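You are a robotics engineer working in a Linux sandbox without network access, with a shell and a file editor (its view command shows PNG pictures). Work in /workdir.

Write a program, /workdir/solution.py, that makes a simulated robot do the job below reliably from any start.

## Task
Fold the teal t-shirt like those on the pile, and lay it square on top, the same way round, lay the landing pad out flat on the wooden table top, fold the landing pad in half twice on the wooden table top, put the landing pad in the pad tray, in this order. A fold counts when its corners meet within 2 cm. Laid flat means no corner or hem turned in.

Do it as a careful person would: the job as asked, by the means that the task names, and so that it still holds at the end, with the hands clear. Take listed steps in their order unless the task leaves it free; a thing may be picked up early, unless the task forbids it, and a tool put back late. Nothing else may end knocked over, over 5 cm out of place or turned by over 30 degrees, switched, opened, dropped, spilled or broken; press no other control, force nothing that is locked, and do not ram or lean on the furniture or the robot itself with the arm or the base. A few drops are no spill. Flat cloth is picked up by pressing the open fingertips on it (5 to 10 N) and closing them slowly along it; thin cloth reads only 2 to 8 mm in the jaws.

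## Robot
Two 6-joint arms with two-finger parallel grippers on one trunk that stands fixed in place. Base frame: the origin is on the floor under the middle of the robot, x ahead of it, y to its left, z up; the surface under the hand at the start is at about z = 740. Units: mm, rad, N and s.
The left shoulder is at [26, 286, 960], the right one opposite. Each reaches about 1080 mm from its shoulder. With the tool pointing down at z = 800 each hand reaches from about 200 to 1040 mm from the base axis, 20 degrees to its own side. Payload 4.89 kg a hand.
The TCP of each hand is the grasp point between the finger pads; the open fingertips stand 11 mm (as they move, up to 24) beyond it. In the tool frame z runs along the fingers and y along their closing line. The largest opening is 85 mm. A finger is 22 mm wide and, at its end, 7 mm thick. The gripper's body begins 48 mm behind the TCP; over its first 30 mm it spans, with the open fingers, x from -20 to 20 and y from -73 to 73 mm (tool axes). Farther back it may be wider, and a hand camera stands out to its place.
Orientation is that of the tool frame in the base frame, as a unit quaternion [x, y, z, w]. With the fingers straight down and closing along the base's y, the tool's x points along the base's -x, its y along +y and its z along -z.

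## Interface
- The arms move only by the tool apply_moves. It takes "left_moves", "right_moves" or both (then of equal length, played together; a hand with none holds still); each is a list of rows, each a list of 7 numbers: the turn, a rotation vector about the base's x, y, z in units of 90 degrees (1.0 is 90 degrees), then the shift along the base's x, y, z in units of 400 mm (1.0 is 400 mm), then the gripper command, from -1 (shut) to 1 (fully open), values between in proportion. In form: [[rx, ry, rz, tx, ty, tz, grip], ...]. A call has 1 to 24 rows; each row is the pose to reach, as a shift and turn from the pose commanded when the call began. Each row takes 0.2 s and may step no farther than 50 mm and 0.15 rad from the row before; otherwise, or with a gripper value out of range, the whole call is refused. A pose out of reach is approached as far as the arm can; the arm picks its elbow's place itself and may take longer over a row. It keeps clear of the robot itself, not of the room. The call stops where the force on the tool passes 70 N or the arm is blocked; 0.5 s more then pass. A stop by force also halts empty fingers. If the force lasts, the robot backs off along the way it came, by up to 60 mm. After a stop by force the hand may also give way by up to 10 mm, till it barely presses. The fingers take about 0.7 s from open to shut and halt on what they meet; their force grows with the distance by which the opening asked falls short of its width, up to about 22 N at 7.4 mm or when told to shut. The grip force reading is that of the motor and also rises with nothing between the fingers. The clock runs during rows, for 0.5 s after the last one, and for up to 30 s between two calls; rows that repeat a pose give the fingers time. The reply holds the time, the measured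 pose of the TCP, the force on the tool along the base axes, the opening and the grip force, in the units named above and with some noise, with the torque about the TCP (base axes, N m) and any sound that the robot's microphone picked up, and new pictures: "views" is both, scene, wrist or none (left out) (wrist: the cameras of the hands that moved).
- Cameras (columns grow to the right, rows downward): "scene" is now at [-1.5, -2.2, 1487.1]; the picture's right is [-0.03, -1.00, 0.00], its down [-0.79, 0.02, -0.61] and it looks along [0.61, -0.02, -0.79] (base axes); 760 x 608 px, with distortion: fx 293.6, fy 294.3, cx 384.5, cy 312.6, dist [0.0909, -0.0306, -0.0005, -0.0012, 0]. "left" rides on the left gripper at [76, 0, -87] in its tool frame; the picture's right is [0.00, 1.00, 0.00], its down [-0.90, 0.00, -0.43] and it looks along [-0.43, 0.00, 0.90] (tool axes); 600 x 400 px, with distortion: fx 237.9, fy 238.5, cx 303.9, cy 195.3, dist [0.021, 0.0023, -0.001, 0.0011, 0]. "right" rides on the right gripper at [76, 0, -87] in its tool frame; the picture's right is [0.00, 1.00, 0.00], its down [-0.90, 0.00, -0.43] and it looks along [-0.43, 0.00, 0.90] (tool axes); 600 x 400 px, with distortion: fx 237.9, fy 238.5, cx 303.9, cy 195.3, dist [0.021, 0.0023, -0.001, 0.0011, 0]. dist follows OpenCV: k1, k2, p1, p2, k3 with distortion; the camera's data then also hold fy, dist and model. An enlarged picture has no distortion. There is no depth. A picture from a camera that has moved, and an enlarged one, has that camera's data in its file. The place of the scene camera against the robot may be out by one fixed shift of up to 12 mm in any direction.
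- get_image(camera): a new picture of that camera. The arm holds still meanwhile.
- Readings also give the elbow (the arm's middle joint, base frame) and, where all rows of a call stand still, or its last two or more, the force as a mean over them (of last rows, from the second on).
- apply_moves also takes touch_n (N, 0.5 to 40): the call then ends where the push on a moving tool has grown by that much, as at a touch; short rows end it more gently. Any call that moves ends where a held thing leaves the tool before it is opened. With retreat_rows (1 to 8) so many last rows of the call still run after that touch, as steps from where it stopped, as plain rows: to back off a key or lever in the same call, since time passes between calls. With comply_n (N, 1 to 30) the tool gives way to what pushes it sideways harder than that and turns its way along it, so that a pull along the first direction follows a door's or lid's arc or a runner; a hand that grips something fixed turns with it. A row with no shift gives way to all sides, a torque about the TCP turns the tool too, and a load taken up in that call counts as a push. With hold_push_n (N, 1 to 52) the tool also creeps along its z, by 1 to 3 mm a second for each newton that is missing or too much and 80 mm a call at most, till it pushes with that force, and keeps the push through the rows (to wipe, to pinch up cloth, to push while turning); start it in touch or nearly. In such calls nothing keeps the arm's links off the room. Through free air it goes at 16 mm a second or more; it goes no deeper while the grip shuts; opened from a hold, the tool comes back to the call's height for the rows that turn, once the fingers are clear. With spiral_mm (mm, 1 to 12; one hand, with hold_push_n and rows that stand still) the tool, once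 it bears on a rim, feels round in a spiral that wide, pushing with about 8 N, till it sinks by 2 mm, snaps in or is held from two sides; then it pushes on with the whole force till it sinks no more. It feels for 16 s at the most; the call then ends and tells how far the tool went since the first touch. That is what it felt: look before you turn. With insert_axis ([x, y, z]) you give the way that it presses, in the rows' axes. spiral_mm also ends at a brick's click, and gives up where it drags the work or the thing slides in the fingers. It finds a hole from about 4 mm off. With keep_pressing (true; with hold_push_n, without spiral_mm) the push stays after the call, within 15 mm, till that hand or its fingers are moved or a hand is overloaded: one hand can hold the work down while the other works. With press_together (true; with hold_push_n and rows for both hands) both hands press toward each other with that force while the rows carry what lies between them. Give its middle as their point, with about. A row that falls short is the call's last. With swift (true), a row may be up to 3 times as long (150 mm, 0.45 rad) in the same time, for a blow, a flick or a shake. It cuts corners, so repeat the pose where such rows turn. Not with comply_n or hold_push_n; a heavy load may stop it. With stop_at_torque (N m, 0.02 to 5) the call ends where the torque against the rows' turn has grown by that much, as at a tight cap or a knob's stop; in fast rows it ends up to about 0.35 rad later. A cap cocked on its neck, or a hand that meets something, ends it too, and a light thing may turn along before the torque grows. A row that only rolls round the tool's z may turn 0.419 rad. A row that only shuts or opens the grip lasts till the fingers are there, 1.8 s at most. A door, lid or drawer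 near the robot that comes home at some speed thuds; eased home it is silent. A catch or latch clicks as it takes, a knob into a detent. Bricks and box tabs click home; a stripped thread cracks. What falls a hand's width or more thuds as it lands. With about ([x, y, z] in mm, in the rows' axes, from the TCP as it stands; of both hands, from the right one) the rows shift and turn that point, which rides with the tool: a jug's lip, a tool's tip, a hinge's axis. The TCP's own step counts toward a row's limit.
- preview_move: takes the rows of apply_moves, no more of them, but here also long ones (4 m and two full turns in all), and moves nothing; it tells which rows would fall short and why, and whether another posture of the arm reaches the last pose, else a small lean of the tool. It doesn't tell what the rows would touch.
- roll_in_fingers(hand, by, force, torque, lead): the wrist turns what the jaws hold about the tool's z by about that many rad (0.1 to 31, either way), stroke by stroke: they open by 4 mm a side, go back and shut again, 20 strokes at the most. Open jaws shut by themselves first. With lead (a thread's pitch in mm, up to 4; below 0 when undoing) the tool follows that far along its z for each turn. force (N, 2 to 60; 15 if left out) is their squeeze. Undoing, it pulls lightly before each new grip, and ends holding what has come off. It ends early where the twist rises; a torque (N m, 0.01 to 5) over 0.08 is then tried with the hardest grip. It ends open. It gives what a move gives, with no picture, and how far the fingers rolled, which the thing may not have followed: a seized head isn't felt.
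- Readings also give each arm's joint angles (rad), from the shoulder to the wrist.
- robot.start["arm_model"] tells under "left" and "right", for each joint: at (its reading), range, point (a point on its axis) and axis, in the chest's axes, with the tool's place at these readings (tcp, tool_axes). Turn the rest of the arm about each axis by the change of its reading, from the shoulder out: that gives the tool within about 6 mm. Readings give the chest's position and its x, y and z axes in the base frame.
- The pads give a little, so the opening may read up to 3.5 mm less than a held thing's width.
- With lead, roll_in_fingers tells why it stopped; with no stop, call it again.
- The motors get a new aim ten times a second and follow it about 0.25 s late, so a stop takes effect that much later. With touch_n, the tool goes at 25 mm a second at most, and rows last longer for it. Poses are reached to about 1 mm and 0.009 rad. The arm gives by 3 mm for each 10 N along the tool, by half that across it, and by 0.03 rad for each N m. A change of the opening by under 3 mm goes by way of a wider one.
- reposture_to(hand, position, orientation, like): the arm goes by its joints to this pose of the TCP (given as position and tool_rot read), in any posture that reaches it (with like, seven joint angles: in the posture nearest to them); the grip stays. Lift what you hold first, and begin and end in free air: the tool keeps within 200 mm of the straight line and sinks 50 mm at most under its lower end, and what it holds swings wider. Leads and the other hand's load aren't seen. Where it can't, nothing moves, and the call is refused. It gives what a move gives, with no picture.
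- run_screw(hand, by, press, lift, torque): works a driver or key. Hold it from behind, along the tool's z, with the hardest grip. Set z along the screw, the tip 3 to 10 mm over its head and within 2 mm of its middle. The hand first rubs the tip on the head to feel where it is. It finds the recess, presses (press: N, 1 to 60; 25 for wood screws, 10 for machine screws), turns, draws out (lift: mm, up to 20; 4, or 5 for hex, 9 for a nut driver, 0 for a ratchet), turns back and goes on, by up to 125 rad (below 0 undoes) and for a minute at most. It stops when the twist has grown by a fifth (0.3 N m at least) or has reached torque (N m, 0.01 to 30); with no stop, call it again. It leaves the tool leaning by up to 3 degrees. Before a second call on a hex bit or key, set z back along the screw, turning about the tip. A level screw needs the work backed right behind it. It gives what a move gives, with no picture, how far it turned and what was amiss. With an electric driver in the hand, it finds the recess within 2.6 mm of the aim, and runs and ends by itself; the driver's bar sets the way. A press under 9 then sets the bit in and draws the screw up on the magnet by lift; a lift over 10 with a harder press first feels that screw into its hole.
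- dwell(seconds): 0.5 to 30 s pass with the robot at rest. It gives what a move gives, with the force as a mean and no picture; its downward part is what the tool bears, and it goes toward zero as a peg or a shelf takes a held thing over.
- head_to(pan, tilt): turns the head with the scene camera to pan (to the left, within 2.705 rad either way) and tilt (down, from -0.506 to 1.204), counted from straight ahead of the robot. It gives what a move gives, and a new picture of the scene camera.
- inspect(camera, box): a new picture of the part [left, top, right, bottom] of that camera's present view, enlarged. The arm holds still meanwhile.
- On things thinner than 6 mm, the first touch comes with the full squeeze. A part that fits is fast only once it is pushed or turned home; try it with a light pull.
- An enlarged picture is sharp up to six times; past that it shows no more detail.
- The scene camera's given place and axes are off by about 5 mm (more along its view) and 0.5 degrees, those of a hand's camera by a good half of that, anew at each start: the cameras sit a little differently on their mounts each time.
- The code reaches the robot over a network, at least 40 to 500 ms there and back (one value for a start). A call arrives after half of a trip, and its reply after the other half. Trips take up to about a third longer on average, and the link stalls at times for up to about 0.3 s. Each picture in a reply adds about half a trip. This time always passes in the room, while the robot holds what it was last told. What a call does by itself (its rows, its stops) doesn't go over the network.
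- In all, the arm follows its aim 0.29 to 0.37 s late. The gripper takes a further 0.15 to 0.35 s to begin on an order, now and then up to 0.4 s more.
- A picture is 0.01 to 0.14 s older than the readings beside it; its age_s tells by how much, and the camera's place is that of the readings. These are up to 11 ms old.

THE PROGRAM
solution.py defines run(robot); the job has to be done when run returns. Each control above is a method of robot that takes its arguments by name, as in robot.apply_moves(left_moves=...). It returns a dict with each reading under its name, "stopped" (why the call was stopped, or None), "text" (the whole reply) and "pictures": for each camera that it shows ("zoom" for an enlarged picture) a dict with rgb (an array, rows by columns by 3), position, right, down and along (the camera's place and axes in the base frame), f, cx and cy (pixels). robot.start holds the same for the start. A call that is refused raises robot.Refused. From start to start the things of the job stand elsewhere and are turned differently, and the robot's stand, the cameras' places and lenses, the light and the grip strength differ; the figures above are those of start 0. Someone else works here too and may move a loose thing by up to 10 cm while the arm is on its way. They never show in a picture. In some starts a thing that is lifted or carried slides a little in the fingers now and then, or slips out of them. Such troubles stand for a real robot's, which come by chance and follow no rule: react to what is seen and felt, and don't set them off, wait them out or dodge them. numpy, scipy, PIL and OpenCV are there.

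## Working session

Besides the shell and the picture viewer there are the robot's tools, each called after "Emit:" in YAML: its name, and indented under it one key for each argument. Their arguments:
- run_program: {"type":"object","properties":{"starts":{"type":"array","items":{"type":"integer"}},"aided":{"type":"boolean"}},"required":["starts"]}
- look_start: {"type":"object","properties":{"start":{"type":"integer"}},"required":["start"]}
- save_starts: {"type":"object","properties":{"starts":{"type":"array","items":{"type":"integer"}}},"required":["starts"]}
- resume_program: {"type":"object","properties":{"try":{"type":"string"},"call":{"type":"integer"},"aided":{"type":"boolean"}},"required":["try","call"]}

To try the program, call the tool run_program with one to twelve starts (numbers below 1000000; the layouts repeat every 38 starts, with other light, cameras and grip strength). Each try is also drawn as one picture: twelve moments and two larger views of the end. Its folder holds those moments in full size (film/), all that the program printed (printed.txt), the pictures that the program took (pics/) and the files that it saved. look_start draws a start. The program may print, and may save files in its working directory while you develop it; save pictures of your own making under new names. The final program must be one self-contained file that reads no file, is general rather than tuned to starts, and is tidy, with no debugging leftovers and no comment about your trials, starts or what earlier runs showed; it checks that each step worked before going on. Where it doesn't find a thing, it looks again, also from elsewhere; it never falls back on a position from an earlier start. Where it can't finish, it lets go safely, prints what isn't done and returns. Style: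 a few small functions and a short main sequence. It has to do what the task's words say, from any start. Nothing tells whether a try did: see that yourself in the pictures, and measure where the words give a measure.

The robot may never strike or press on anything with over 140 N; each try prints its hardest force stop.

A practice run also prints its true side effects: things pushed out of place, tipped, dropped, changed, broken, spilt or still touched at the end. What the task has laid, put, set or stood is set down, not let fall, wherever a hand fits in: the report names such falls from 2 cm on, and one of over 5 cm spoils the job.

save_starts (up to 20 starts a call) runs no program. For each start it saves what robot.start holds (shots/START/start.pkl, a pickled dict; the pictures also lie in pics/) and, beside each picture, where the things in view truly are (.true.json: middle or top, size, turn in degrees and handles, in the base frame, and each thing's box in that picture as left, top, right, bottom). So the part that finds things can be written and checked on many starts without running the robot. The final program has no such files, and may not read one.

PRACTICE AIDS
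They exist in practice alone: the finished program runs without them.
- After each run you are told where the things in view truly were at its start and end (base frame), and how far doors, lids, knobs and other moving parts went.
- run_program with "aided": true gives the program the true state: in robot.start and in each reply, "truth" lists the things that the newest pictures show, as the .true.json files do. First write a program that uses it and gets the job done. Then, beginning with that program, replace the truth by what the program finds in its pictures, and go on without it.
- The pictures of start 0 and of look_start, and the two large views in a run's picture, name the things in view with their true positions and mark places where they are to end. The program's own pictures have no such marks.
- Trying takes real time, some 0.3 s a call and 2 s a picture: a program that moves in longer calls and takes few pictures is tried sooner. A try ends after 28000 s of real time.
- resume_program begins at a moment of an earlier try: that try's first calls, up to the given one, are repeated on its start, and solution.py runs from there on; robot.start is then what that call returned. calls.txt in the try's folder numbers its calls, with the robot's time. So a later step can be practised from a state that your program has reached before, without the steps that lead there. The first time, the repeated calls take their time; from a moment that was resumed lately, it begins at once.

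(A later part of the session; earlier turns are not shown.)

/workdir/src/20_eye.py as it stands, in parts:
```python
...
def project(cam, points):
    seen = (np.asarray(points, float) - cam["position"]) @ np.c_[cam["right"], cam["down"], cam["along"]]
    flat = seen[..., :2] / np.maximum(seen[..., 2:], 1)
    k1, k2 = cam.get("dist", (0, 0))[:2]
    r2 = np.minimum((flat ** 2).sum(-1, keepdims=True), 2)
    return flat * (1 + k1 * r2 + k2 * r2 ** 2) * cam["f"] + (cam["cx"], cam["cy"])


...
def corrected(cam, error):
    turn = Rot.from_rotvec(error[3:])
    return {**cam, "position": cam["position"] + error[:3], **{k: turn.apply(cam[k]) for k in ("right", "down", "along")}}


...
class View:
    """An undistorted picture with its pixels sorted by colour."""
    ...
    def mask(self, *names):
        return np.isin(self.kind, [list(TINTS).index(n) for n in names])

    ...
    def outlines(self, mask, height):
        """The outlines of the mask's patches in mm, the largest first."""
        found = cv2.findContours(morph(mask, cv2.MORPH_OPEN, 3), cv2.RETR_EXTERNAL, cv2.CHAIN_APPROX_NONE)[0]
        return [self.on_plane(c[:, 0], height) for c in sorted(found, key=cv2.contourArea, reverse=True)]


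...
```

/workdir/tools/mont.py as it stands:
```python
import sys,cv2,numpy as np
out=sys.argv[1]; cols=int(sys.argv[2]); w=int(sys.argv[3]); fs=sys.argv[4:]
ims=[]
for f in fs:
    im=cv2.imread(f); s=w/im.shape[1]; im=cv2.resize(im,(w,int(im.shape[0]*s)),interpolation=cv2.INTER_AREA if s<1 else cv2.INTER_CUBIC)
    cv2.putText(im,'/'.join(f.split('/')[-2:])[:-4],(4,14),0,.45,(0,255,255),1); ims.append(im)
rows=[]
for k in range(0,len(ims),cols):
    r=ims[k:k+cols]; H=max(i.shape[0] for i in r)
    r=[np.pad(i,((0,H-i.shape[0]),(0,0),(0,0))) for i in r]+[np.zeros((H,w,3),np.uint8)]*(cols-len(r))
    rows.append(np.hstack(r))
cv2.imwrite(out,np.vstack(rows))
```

View /workdir/my/a.png

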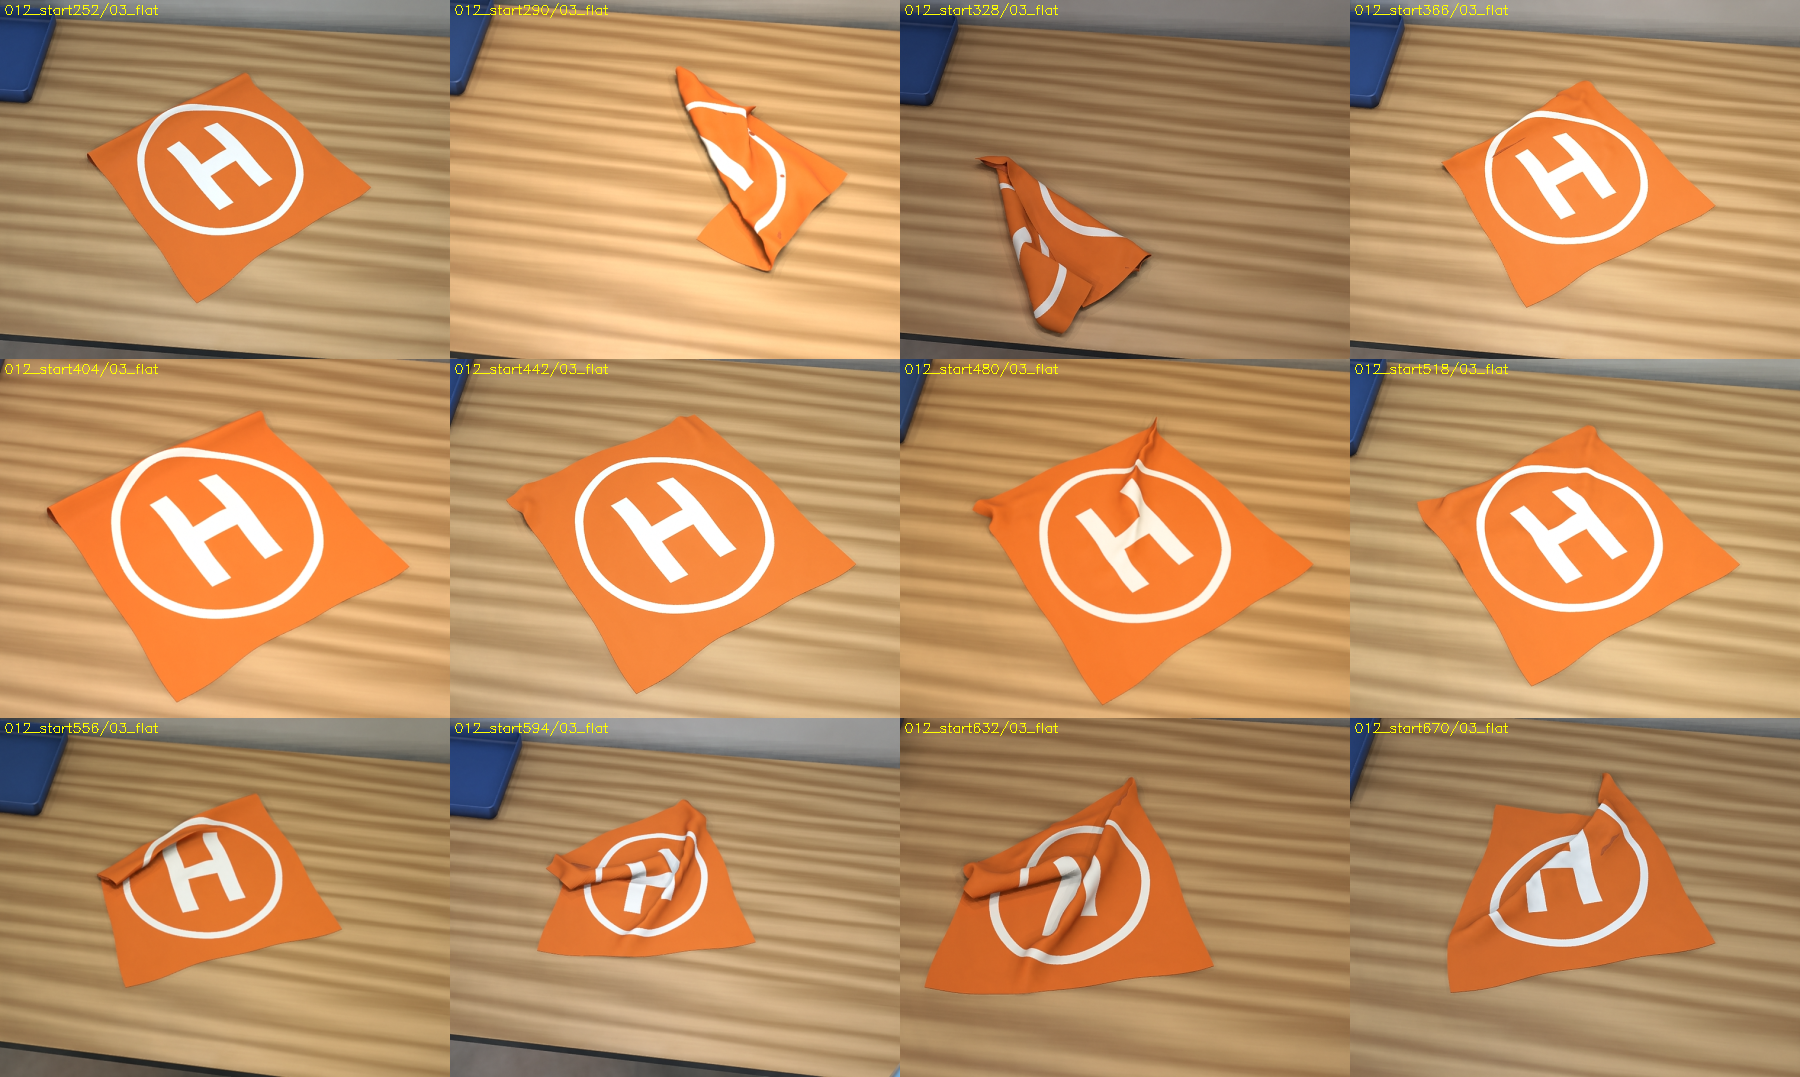

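View /workdir/my/b.png

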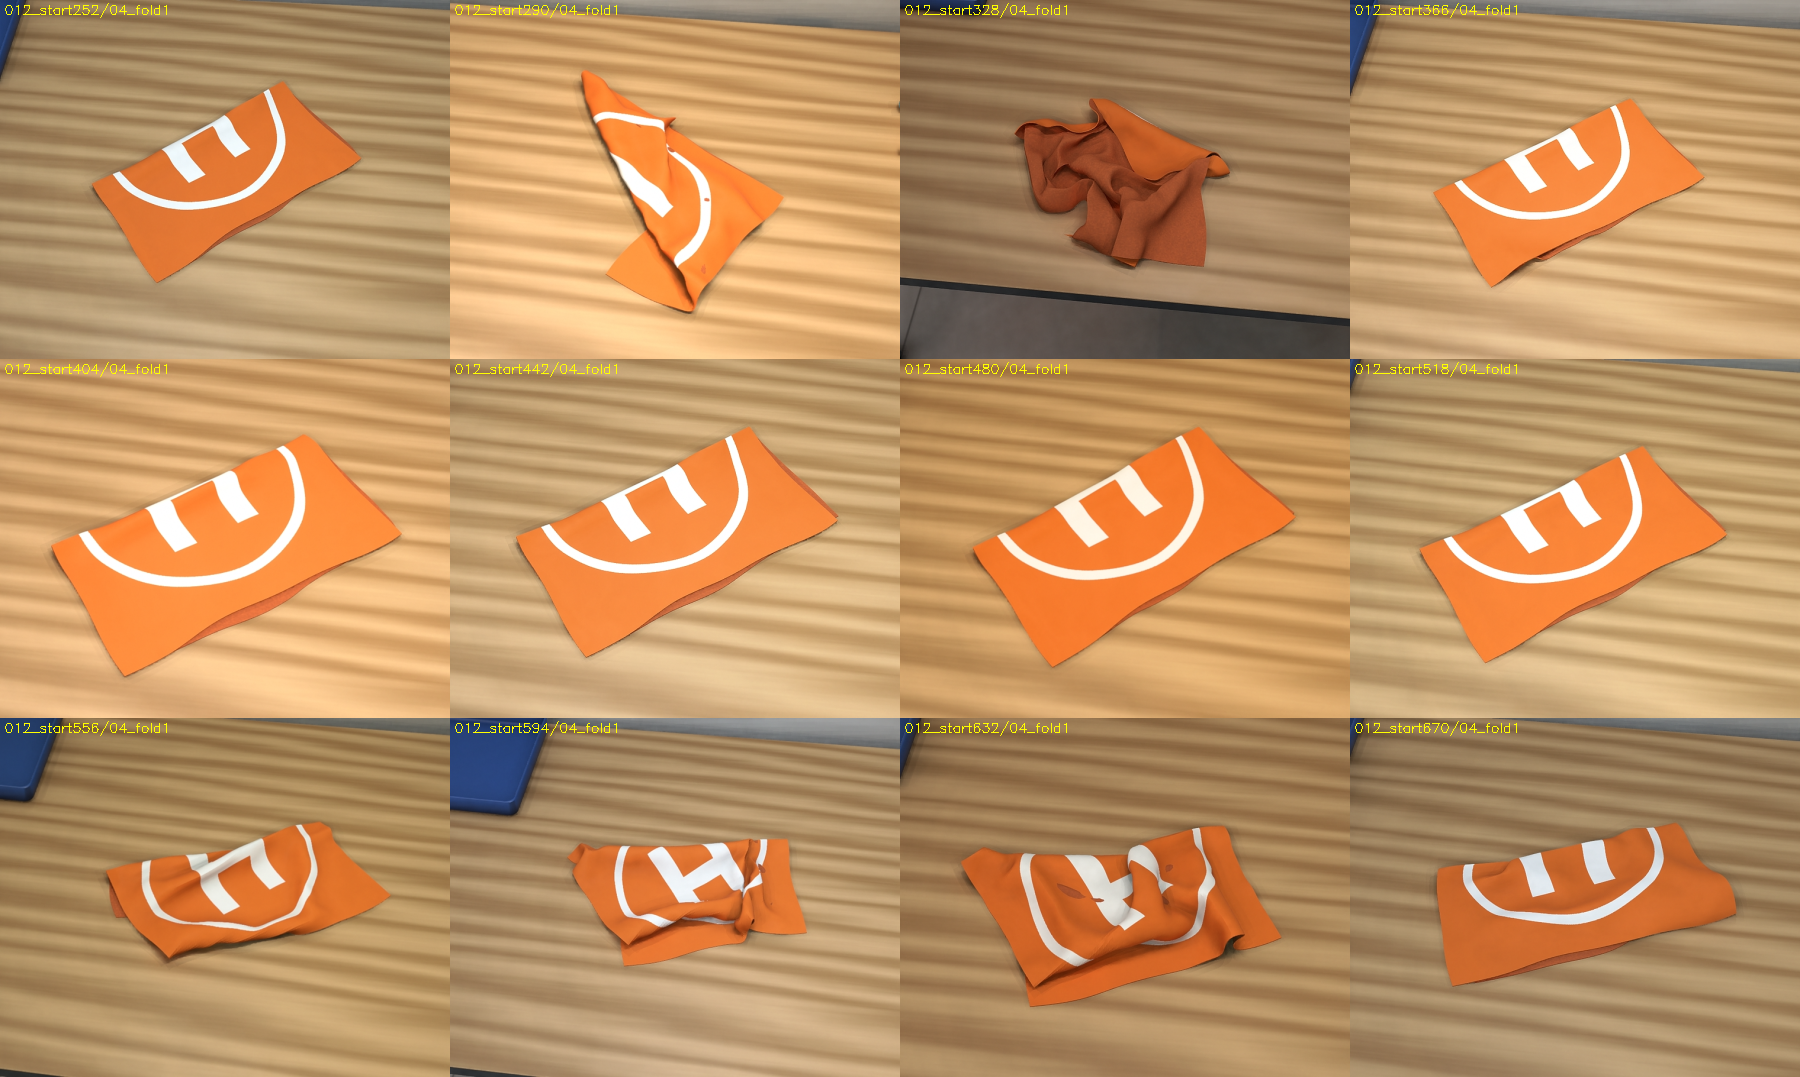

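```bash
cd /workdir && python3 tools/mont.py my/a.png 4 480 runs/012_start{252,366,404,442,480,518}/0[56]_p*.png; cat tools/vis.py; cat tools/crop.py; cat dev/e6.py
```

```text
import cv2,numpy as np,pickle,sys
def project(c,P):
    d=np.asarray(P,float)-c['position']
    z=d@c['along']; z=np.where(z>1,z,np.nan); x=d@c['right']/z; y=d@c['down']/z
    if c.get('dist') is not None:
        k1,k2,p1,p2,k3=c['dist']; r=x*x+y*y; k=1+r*(k1+r*(k2+r*k3)); k=np.where(r<3,k,np.nan)
        x,y=x*k+2*p1*x*y+p2*(r+2*x*x),y*k+p1*(r+2*y*y)+2*p2*x*y
    return np.nan_to_num(np.stack([c['cx']+c['f']*x,c['cy']+c.get('fy',c['f'])*y],-1),nan=-9)
def ortho(c,x0,x1,y0,y1,z=742,s=1.0,grid=0):
    X,Y=np.meshgrid(np.arange(x1,x0,-s),np.arange(y1,y0,-s),indexing='ij')
    uv=project(c,np.stack([X,Y,np.full_like(X,z)],-1)).astype(np.float32)
    im=cv2.remap(c['rgb'][:,:,::-1].copy(),uv[...,0],uv[...,1],cv2.INTER_LINEAR)
    if grid:
        o=im.copy()
        for x in range(int(np.ceil(x0/grid))*grid,int(x1),grid):
            r=int((x1-x)/s); cv2.line(o,(0,r),(9999,r),(255,255,255),1); cv2.putText(im,str(x),(0,r-2),0,.35,(0,0,0),1);cv2.putText(o,str(x),(0,r-2),0,.35,(0,0,0),1)
        for y in range(int(np.ceil(y0/grid))*grid,int(y1),grid):
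            r=int((y1-y)/s); cv2.line(o,(r,0),(r,9999),(255,255,255),1)
            for q in(im,o): cv2.putText(q,str(y),(r+1,im.shape[0]-3),0,.35,(0,0,0),1)
        im=cv2.addWeighted(im,.75,o,.25,0)
    return im
import sys,pickle,cv2,numpy as np
sys.path.insert(0,'tools'); from vis import *
# crop.py out cols width x0 x1 y0 y1 files(pkl)
out=sys.argv[1]; cols,w,x0,x1,y0,y1=map(int,sys.argv[2:8]); ims=[]
for f in sys.argv[8:]:
    c=pickle.load(open(f,'rb')); uv=project(c,[(x,y,742) for x in(x0,x1) for y in (y0,y1)])
    a,b=np.maximum(uv.min(0),0).astype(int),uv.max(0).astype(int)
    im=c['rgb'][a[1]:b[1],a[0]:b[0],::-1]; im=cv2.resize(im,(w,int(w*im.shape[0]/im.shape[1])),interpolation=cv2.INTER_AREA)
    cv2.putText(im,f.split('start')[-1][:-4],(4,14),0,.45,(0,255,255),1); ims.append(im)
rows=[]
for k in range(0,len(ims),cols):
    r=ims[k:k+cols]; H=max(i.shape[0] for i in r)
    rows.append(np.hstack([np.pad(i,((0,H-i.shape[0]),(0,0),(0,0))) for i in r]+[np.zeros((H,w,3),np.uint8)]*(cols-len(r))))
cv2.imwrite(out,np.vstack(rows))
def shirt(s, a, T, var):
    pinch(a, {"left": pose(T + (-314, 97), 4, 0, opening=48), "right": pose(T + (86, 97), 4, 0, opening=48)})
    c0 = T + (-105, 0)
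    def two(c, th, v, z, t=0):
        U, V = unit(th), unit(th + np.pi / 2)
        return {"left": pose(c - 208 * U + v * V, z, th, t * V), "right": pose(c + 190 * U + v * V, z, th, t * V)}
    c, th = T + (-70, -50), -0.7
    a.go(two(c0, 0, 60, 150), two(c0, 0, 50, 350), two(c, th, 100, 350), pace=35)
    a.go(two(c, th, -85, 175), pace=25)
    a.go(two(c, th, 82, 14, .6), pace=20)
    letgo(a, HANDS); park(a); s.zoom("strip", c, 220)
    def two(c, th, u, z, t=0, o=0):
        U, V = unit(th), unit(th + np.pi / 2)
        return {h: pose(c + u * U + SIDE[h] * 76 * V, z, th - SIDE[h] * np.pi / 2, -t * U, o) for h in HANDS}
    pinch(a, two(c, th, -4, 8, o=48))
    c2 = T + (-120, -60)
    a.go(two(c, th, 30, 140), two(c, th, 30, 240), two(c2, 0, 130, 235), pace=30)
    a.go(two(c2, 0, 125, 205), two(c2, 0, -95, 25, .6), pace=25)
    letgo(a, HANDS, 30); park(a); s.zoom("pack", c2, 160)
    pile = A(*s.truth["folded teal t-shirt"]["centre"][:2])
    R = lambda *x, **k: {"right": pose(*x, **k)}
    q = np.pi / 2
    if var in (0, 1):
        yaw, o, u = ((q, 56, -72), (0, 85, -85))[var]
        pinch(a, R(c2 + (u, 0), 14, yaw, opening=o))
        a.go(R(c2 + (0, 0), 140, yaw), R(c2 + (60, 0), 270, yaw), R(pile + (115, 0), 270, yaw), pace=25); s.zoom("hang", pile + (100, 0), 200, 130)
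        a.go(R(pile + (110, 0), 235, yaw), R(pile + (u - 12 * (var == 0), 0), 62, yaw, (-.6 * (var == 0), 0)), pace=25)
        letgo(a, ["right"], (40, 85)[var], press=2 * var)
    elif var in (2, 3):
        yaw = (0, q)[var - 2]
        pinch(a, R(c2, 14, yaw, opening=85))
        a.go(R(c2, 170, yaw), R(pile, 170, yaw), pace=25); s.zoom("hang", pile, 200, 100)
        a.go(R(pile, 62, yaw), pace=15)
        letgo(a, ["right"], 85, press=3)
    else:
        pinch(a, R(c2 + (0, -60), 14, 0, opening=56))
        if var == 4:
            a.go(R(c2 + (0, -70), 100), R(pile + (0, 60), 100), pace=20); s.zoom("hang", pile + (0, 100), 200, 60)
            a.go(R(pile + (0, -50), 90, 0, (0, -.4)), R(pile + (0, -70), 62, 0, (0, -.5)), pace=20)
        else:
            a.go(R(c2, 120), R(c2 + (0, 20), 230), R(pile + (0, 95), 230), pace=25); s.zoom("hang", pile + (0, 100), 200, 130)
            a.go(R(pile + (0, 90), 195), R(pile + (0, -70), 62, 0, (0, -.5)), pace=20)
        letgo(a, ["right"], 40)
    park(a); s.zoom("end", pile, 170, 50)
    a.go(R(pile + (45, 0), 190, 0, (.44, 0), 85)); s.pic("right", "top")


def pad(s, a, T, var):
    C = lambda: np.array(s.truth["landing pad"]["own_corners"])[:, :2]
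    c = C(); m = c.mean(0); th = heading(c[3] - c[2]) - np.pi / 2
    def two(c, th, w, u, z, t=0, o=0):
        U, V = unit(th), unit(th + np.pi / 2)
        return {h: pose(c + u * U + SIDE[h] * w * V, z, th - SIDE[h] * np.pi / 2, -t * U, o) for h in HANDS}
    pinch(a, two(m, th, 172, 0, 2, o=48))
    c1, t1 = A(500, 250), 0.6
    a.go(two(m, th, 171, 0, 200), two(c1, t1, 171, 110, 195), pace=30)
    a.go(two(c1, t1, 171, 105, 175), two(c1, t1, 171, -80, 10, .6), pace=20)
    letgo(a, HANDS); park(a); s.zoom("fold1", c1, 200)
    c = C(); e = (c[0] + c[3] - c[1] - c[2]); t1 = heading(e) - np.pi / 2
    c1 = c.mean(0) - 93 * unit(t1); t2 = t1 - np.pi / 2
    pinch(a, two(c1, t2, 76, 0, 4, o=48))
    c2, t3 = A(480, 230), -0.5
    a.go(two(c1, t2, 76, 0, 200), two(c2, t3, 76, 110, 195), pace=30)
    a.go(two(c2, t3, 76, 105, 175), two(c2, t3, 76, -80, 12, .6), pace=20)
    letgo(a, HANDS); park(a); s.zoom("fold2", c2, 140)
    # the corners are at (+u, +v); fold 2 at -u, fold 1 at -v
    c2 = C().mean(0) - 93 * (unit(t3) + unit(t3 + np.pi / 2))
    ang, r, o, turn = [(np.pi, 62, 50, 1), (-np.pi / 2, 62, 50, 1), (np.pi / 4, 90, 48, 0), (-3 * np.pi / 4, 88, 48, 1), (np.pi / 4, 88, 48, 1)][var]
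    d = t3 + ang
    yaw = wrap(d + turn * np.pi / 2, np.pi)
    L = lambda *x, **k: {"left": pose(*x, **k)}
    pinch(a, L(c2 + r * unit(d), 7, yaw, opening=o))
    tr = A(*s.truth["pad tray"]["top"][:2]); ty = np.radians(s.truth["pad tray"]["yaw"])
    d2 = np.pi + wrap(ty + ang - np.pi, np.pi / 2); yaw2 = yaw + wrap(d2 - d)
    if abs(yaw2) > 2.9: d2 -= np.sign(yaw2) * np.pi / 2; yaw2 -= np.sign(yaw2) * np.pi / 2
    n = r + (95 if r < 70 else 134); D = unit(d2)
    a.go(L(c2, n * .6, yaw), L(c2 - 30 * unit(d), n + 50, yaw), L(tr - (n - r - 20) * D, n + 50, yaw2), pace=25); s.zoom("hang", tr, 160, 100)
    a.go(L(tr - (n - r - 20) * D, n - 10, yaw2), L(tr + r * D, 18, yaw2, .4 * D), pace=20)
    letgo(a, ["left"], 30); park(a); s.zoom("end", tr, 130)
    a.go(L(tr + (-40, 0), 190, 0, (.1, 0), 85)); s.pic("left", "top")


def probe(s, a):
    rng = np.random.default_rng(0); out = []
    a.go({"left": pose((550, 200), 250), "right": pose((550, -250), 250)})
    while len(out) < 250:
        c = rng.uniform((300, -400), (750, 300)); th = rng.uniform(-1.7, 1.7); w = rng.uniform(60, 200); z = rng.uniform(0, 300)
        lean = rng.uniform(-.6, .6) * unit(th)
        P = {h: pose(c + SIDE[h] * w * unit(th + np.pi / 2), z, th - SIDE[h] * np.pi / 2 * rng.choice([1, 1, -1]), lean) for h in HANDS}
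        if max(arm_shape(h, P[h])[0] for h in HANDS) > 820: continue
        now = {h: a.at(h) for h in HANDS}
        rows = [{h: now[h] + (P[h] - now[h]) * t for h in HANDS} for t in np.arange(1, 25) / 24]
        mv = {h + "_moves": [np.r_[(rotation(r[h]) * rotation(now[h]).inv()).as_rotvec() / (np.pi / 2), (tcp(r[h]) - tcp(now[h])) / 400, -1].tolist() for r in rows] for h in HANDS}
        try: t = s.preview_move(**mv)["text"]
        except s.Refused as e: t = "REF " + str(e)
        out.append((rows, t))
        if time.time() - T0 > 330: break
    pickle.dump(out, open("probe.pkl", "wb"))


def run(robot):
    s = Spy(robot); a = Arms(s)
    T = np.array(s.truth["wooden table top"]["top"][:2])
    if s.k == 1: return probe(s, a)
    (shirt if s.k % 38 == 14 else pad)(s, a, T, s.k // 38)
    s.say("end")
```

View /workdir/my/a.png

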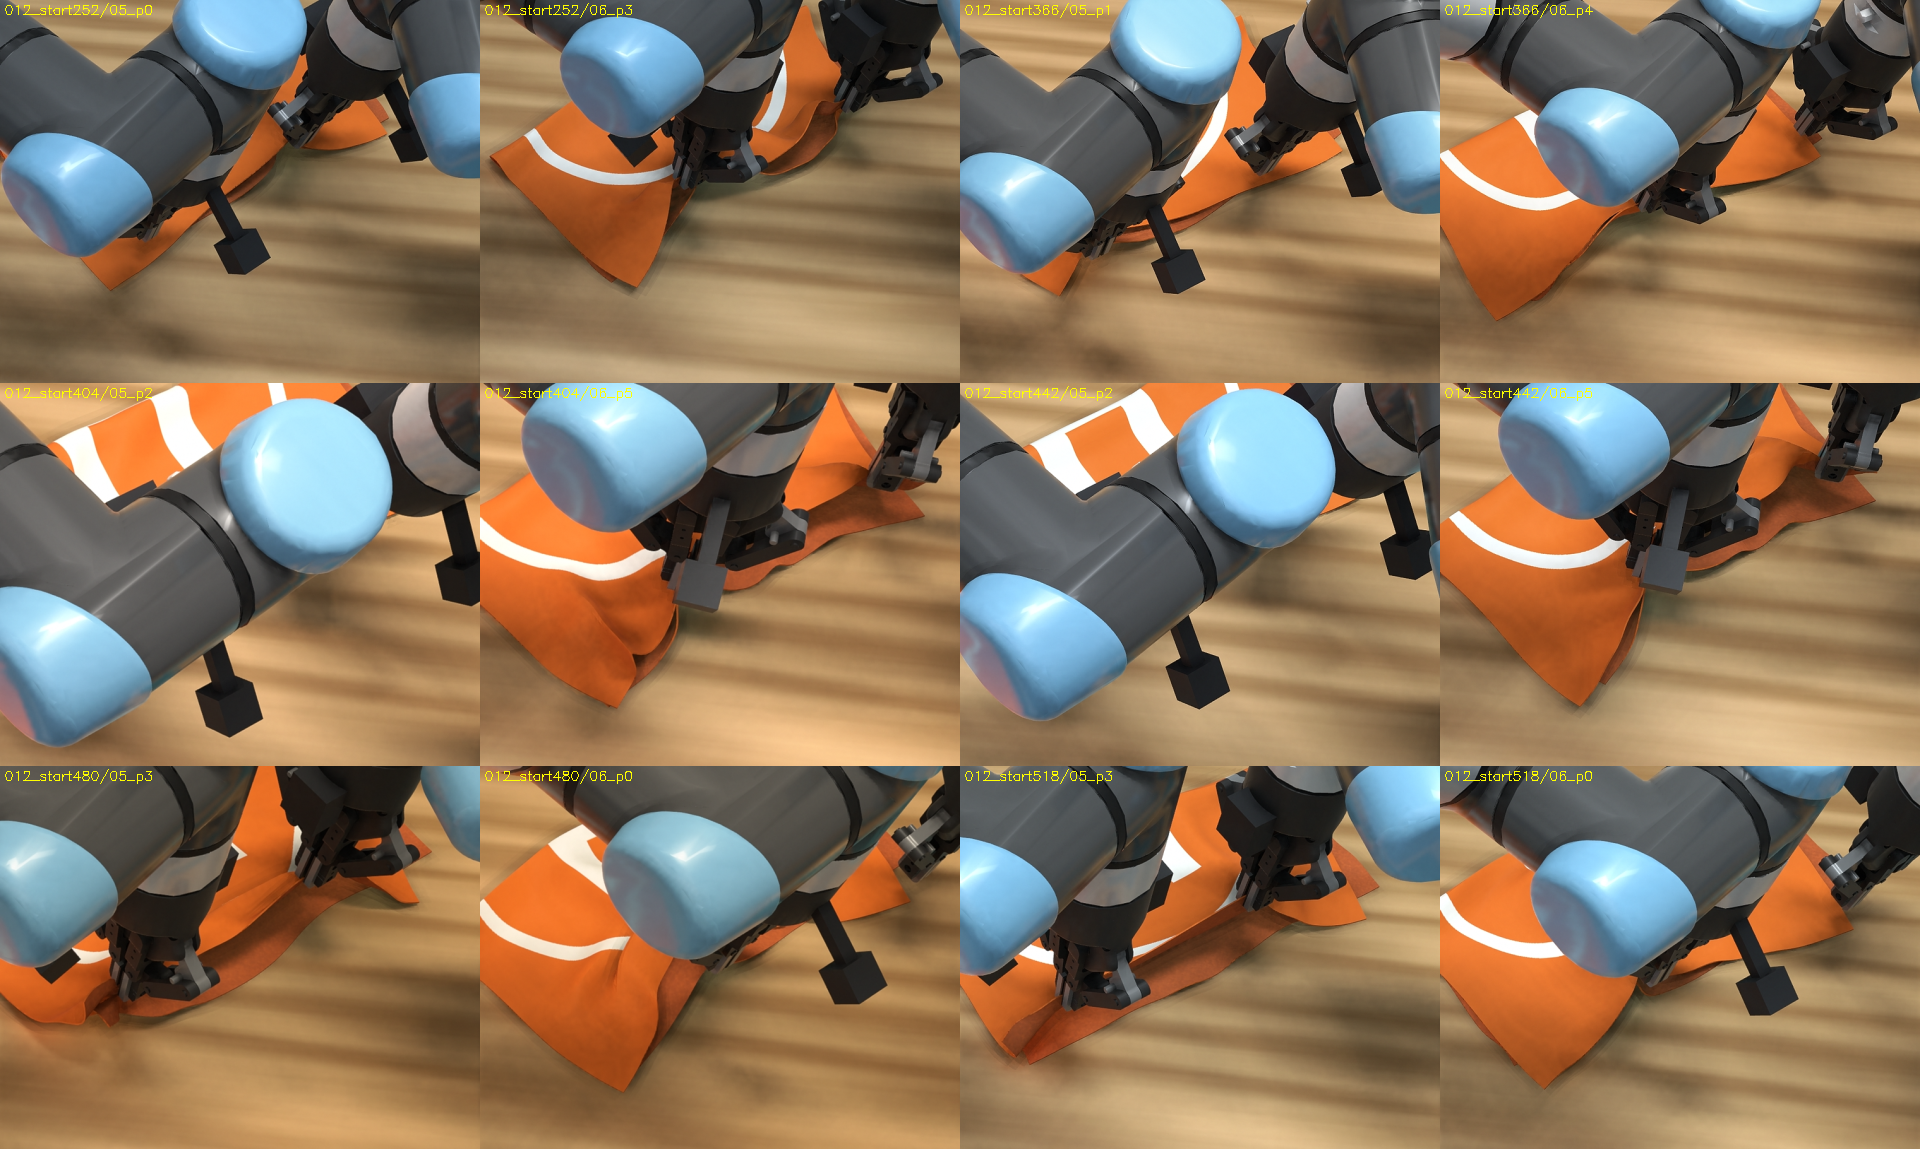

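```bash
cd /workdir
sed -n 1,200p runs/012_start290/log.txt | cut -c1-220 | head -40; sed -n 1,200p runs/012_start328/log.txt | cut -c1-220 | sed -n 12,26p
cat > tools/calchk.py <<'EOF'
import sys,pickle,glob,numpy as np
exec(open('src/10_arms.py').read()); exec(open('src/20_eye.py').read())
np.set_printoptions(suppress=True,precision=1,linewidth=200)
for d in sorted(glob.glob('runs/012_start*')):
    sights,err=pickle.load(open(d+'/cal.pkl','rb'))
    res=np.array([(project(corrected(c,err),p)-seen)*1000/c['f'] for c,p,seen in sights])
    out=[]
    for e in (err*0,err):
        r=[]
        for f,name,kinds,idx in (('01_shirt','teal t-shirt',('teal',),(0,1)),('02_pad','landing pad',('face','back'),(3,)),('03_flat','landing pad',('face','back'),(0,1))):
            c=pickle.load(open(d+'/'+f+'.pkl','rb')); v=View(corrected(c,e)); o=v.outlines(v.mask(*kinds),2)[0]
            C=np.array(c['truth'][name]['own_corners'])[:,:2]; m=o.mean(0)
            for i in idx:
                dd=C[i]-m; near=o[np.linalg.norm(o-C[i],axis=1)<40]
                r.append(near[np.argmax(near@dd)]-C[i] if len(near) else [np.nan]*2)
        out.append(np.array(r))
    print(d[-4:],len(sights),'res %.1f'%np.sqrt((res**2).mean()),'raw',np.nanmean(out[0],0),'cal',out[1].ravel())
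EOF
python3 tools/calchk.py
```

```text
    TRUE teal [[[325,-33,742],[325,-366,742],[671,-452,743],[671,52,743]],[759,-200,742],748,1]
    TRUE land [[[285,436,741],[257,56,730],[630,20,751],[661,400,741]],None,751,1]
CAL [-0.87 -1.6  -5.37] [ 0.1  -0.01  0.19]
  pic 01_shirt
  pic 02_pad
   hold #15 t=20 w=46 l [ 559  561 1068] F[0 0 0] o0.1 g33 r [ 595 -240  766] F[2 0 8] o3.6 g42
    TRUE teal [[[347,-39,742],[343,-370,742],[643,-430,743],[659,23,743]],[756,-224,742],768,0.91]
    TRUE land [[[285,436,741],[257,56,730],[630,19,746],[661,400,741]],None,746,1]
   squeezed #16 t=22 w=55 l [ 559  561 1068] F[0 0 0] o0.1 g33 r [ 595 -240  766] F[2 0 6] o3.6 g42
    TRUE teal [[[746,-601,742],[771,-631,742],[847,-675,741],[819,-605,741]],[893,-634,770],910,0.16]
    TRUE land [[[285,436,741],[257,56,730],[631,19,741],[661,400,741]],None,743,1]
   hold #24 t=45 w=139 l [641 355 766] F[ -3 -26   7] o7.1 g21 r [619  67 766] F[ 0 24  7] o2.9 g42
    TRUE land [[[296,436,741],[262,55,737],[634,48,741],[658,371,741]],None,759,0.97]
   squeezed #25 t=46 w=142 l [642 355 766] F[ -4 -26   6] o7.1 g21 r [619  67 766] F[ 2 26  2] o2.9 g42
    TRUE land [[[307,435,741],[267,54,741],[633,64,769],[663,365,774]],None,804,0.95]
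TENS 1 [np.float64(42.7)]
   ! call 27 stopped in row 6 (left hand): the force on the tool passed its limit at 70 N (the readings are from after the stop); the commanded pose is now the measured one
    TRUE land [[[373,414,741],[278,43,741],[572,60,886],[570,177,742]],None,922,0.69]
    TRUE land [[[496,-107,741],[577,-392,741],[638,-250,971],[588,-369,741]],None,1008,0.27]
    TRUE land [[[492,-107,741],[644,-348,742],[849,-85,745],[655,-334,741]],None,777,0.39]
TENS 0.2
    TRUE land [[[492,-107,741],[644,-348,742],[848,-73,741],[655,-334,741]],None,774,0.41]
  pic 03_flat
FLAT 0.41 774.0 [279. 285. 342. 325.]
   ! call 35 left hand out of reach, approached as far as the arm can: row 19 (row 19: the arm would meet the other arm; short by 22.0 mm and 0.035 rad)
   ! call 35 right hand out of reach, approached as far as the arm can: row 19 (row 19: the arm would meet the other arm; short by 10.0 mm and 0.035 rad)
   ! call 35 stopped in row 19 (left hand): the arm was blocked (arm near the other arm); the commanded pose is now the measured one
   ! call 36 stopped in row 4 (left hand): the arm was blocked (arm near the other arm); the commanded pose is now the measured one
   hold #37 t=75 w=180 l [ 596 -144  840] F[0 0 0] o0.0 g31 r [ 724 -256  841] F[ 0 -1  0] o0.0 g32
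   squeezed #38 t=76 w=181 l [ 596 -145  842] F[0 0 0] o0.0 g32 r [ 724 -256  842] F[0 0 1] o0.0 g31
   ! call 39 stopped in row 2 (left hand): the arm was blocked (arm near the other arm); the commanded pose is now the measured one
   ! call 40 left hand out of reach, approached as far as the arm can: row 2 (row 2: the arm would meet the other arm; short by 22.0 mm and 0.035 rad)
   ! call 40 right hand out of reach, approached as far as the arm can: row 2 (row 2: the arm would meet the other arm; short by 6.0 mm and 0.017 rad)
   hold #41 t=80 w=183 l [ 598 -165  819] F[ 1  1 -1] o0.0 g30 r [ 732 -238  812] F[0 1 0] o0.0 g31
   squeezed #42 t=82 w=184 l [ 598 -165  820] F[0 0 0] o0.0 g31 r [ 732 -238  813] F[0 0 0] o0.0 g32
   ! call 43 left hand out of reach, approached as far as the arm can: row 1 (row 1: the arm would meet the other arm; short by 39.0 mm and 0.07 rad)
   ! call 43 right hand out of reach, approached as far as the arm can: row 1 (row 1: the arm would meet the other arm; short by 22.0 mm and 0.07 rad)
   ! call 44 left hand out of reach, approached as far as the arm can: row 1 (row 1: the arm would meet the other arm; short by 12.0 mm and 0.017 rad)
   ! call 44 right hand out of reach, approached as far as the arm can: row 1 (row 1: the arm would meet the other arm; short by 8.0 mm and 0.017 rad)
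   ! call 44 stopped in row 1 (left hand): the arm was blocked (arm near the other arm); the commanded pose is now the measured one
   ! call 24 stopped in row 3 (right hand): the held thing left the tool; the commanded pose is now the measured one
   hold #24 t=48 w=146 l [640 379 766] F[0 0 2] o2.6 g13 r [613  41 764] F[ 0 -1  1] o0.1 g24
    TRUE land [[[297,443,741],[263,61,739],[607,52,741],[654,392,741]],None,768,0.93]
   squeezed #25 t=49 w=148 l [640 379 767] F[0 0 0] o2.6 g14 r [612  40 765] F[0 0 1] o0.1 g25
    TRUE land [[[297,443,741],[263,61,738],[635,53,741],[654,392,743]],None,768,0.95]
   hold #28 t=56 w=161 l [640 379 767] F[0 0 0] o2.6 g13 r [612  41 764] F[-2 -2  6] o0.2 g24
    TRUE land [[[297,443,741],[264,61,739],[606,52,741],[653,392,743]],None,769,0.93]
   squeezed #29 t=57 w=164 l [640 379 767] F[ 0 -1  0] o2.6 g13 r [612  41 764] F[ 0 -1  4] o0.2 g25
    TRUE land [[[297,443,741],[263,61,738],[637,54,741],[654,392,743]],None,769,0.95]
   hold #32 t=64 w=179 l [640 379 767] F[0 0 0] o2.6 g13 r [613  42 764] F[-2 -1  8] o0.0 g1
    TRUE land [[[297,443,741],[264,61,739],[606,52,741],[653,392,743]],None,769,0.93]
   squeezed #33 t=65 w=182 l [640 379 767] F[ 0 -1  0] o2.6 g14 r [613  42 764] F[0 0 4] o0.0 g0
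   ! call 34 stopped in row 3 (right hand): the held thing left the tool; the commanded pose is now the measured one
    TRUE land [[[299,443,741],[264,61,739],[638,55,741],[654,393,754]],None,776,0.93]
    TRUE land [[[301,444,741],[268,62,741],[643,62,741],[653,396,790]],None,810,0.93]
t252 6 res 0.8 raw [ 6.2 -1.7] cal [-2.6 -3.5 -2.8  6.2 -7.9 -5.8 -3.9  1.5 -6.2  5.1]
t290 6 res 0.8 raw [-2.7 -3.2] cal [ -3.7  -3.4  -3.3   6.8  -9.   -9.4 -10.2  -2.2  -7.4   3.9]
t328 6 res 0.8 raw [-14.1  12. ] cal [ -4.3  -3.8  -3.8   6.   -8.6  -7.2 -34.1  20.4 -35.1  18. ]
t366 6 res 0.6 raw [-9.  6.] cal [-4.7 -3.4 -4.7  8.3 -9.3 -6.4 -5.3  0.9 -8.8  5.1]
t404 6 res 0.8 raw [-6.   1.8] cal [-4.1 -2.2 -4.3  6.1 -8.9 -7.2 -5.4 -0.  -7.3  5.9]
t442 6 res 1.4 raw [4.2 0.6] cal [-2.7 -2.3 -3.2  6.4 -9.2 -6.6 -3.8  0.3 -5.5  4.8]
t480 6 res 24.1 raw [  5.1 -15.4] cal [-2.1 -3.  -1.7  5.4 -6.7 -6.9 -3.3 -0.1 -4.5  1.6]
t518 6 res 0.7 raw [-11.4  -0.7] cal [ -4.2  -2.3  -4.3   6.9 -10.2  -6.3  -5.4   0.8  -7.6   4.9]
t556 6 res 0.5 raw [ 6.5 -7.1] cal [-2.3 -4.3 -1.7  3.4 -9.  -7.4 -5.1 -1.5 -5.9  2.4]
t594 6 res 0.9 raw [ 9.  -1.7] cal [-3.5 -3.3 -3.6  8.4 -9.5 -7.  -5.3 -3.3 -7.5  3.7]
t632 6 res 0.7 raw [-5.9  8.2] cal [ -4.4  -3.4  -2.7   7.7 -11.8  -6.9  -7.8  -4.5  -6.5   4.3]
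t670 6 res 0.4 raw [-1.6 -3.9] cal [ -4.8  -2.9  -4.    6.3 -11.3  -6.9  -7.8  -2.6  -7.2   4.3]
```

```bash
cd /workdir && ls runs/012_start480/pics | head -30; cat > /tmp/f.py <<'EOF'
import sys,pickle,glob,numpy as np
exec(open('src/10_arms.py').read()); exec(open('src/20_eye.py').read())
rows=[]
for d in ('runs/012_start480','runs/012_start670'):
    sights,err=pickle.load(open(d+'/cal.pkl','rb')); r=[]
    for c,p,seen in sights:
        im=c['rgb'][:,:,::-1].copy(); q=project(corrected(c,err),p)
        a=(q-60).astype(int); im=cv2.resize(im[a[1]:a[1]+120,a[0]:a[0]+120],None,fx=2.5,fy=2.5,interpolation=cv2.INTER_CUBIC)
        cv2.circle(im,tuple(((seen-a+.5)*2.5).astype(int)),3,(0,0,255),-1); cv2.circle(im,tuple(((q-a+.5)*2.5).astype(int)),5,(0,255,0),1); r.append(im)
    print(c['rgb'].shape,c['f'],{k:v for k,v in c.items() if k!='rgb'})
    rows.append(np.hstack(r))
cv2.imwrite('my/a.png',np.vstack(rows))
EOF
python3 /tmp/f.py
```

```text
000_left.json
000_left.png
000_right.json
000_right.png
000_scene.json
000_scene.png
002_zoom.json
002_zoom.png
003_zoom.json
003_zoom.png
006_zoom.json
006_zoom.png
007_zoom.json
007_zoom.png
009_zoom.json
009_zoom.png
010_zoom.json
010_zoom.png
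013_zoom.json
013_zoom.png
014_zoom.json
014_zoom.png
049_zoom.json
049_zoom.png
071_zoom.json
071_zoom.png
072_zoom.json
072_zoom.png
081_zoom.json
081_zoom.png
(607, 760, 3) 2710.7 {'position': array([  -4. ,    9.2, 1484.6]), 'right': array([ 0.1113, -0.9938,  0.    ]), 'down': array([-0.8016, -0.0898, -0.591 ]), 'along': array([ 0.5874,  0.0658, -0.8066]), 'f': 2710.7, 'cx': -564.2, 'cy': 818.1, 'age_s': 0.103}
(607, 760, 3) 2695.7 {'position': array([  -3.5,   10.2, 1485.3]), 'right': array([ 0.1218, -0.9926,  0.    ]), 'down': array([-0.7955, -0.0977, -0.598 ]), 'along': array([ 0.5935,  0.0728, -0.8015]), 'f': 2695.7, 'cx': -580.1, 'cy': 786.2, 'age_s': 0.018}
```

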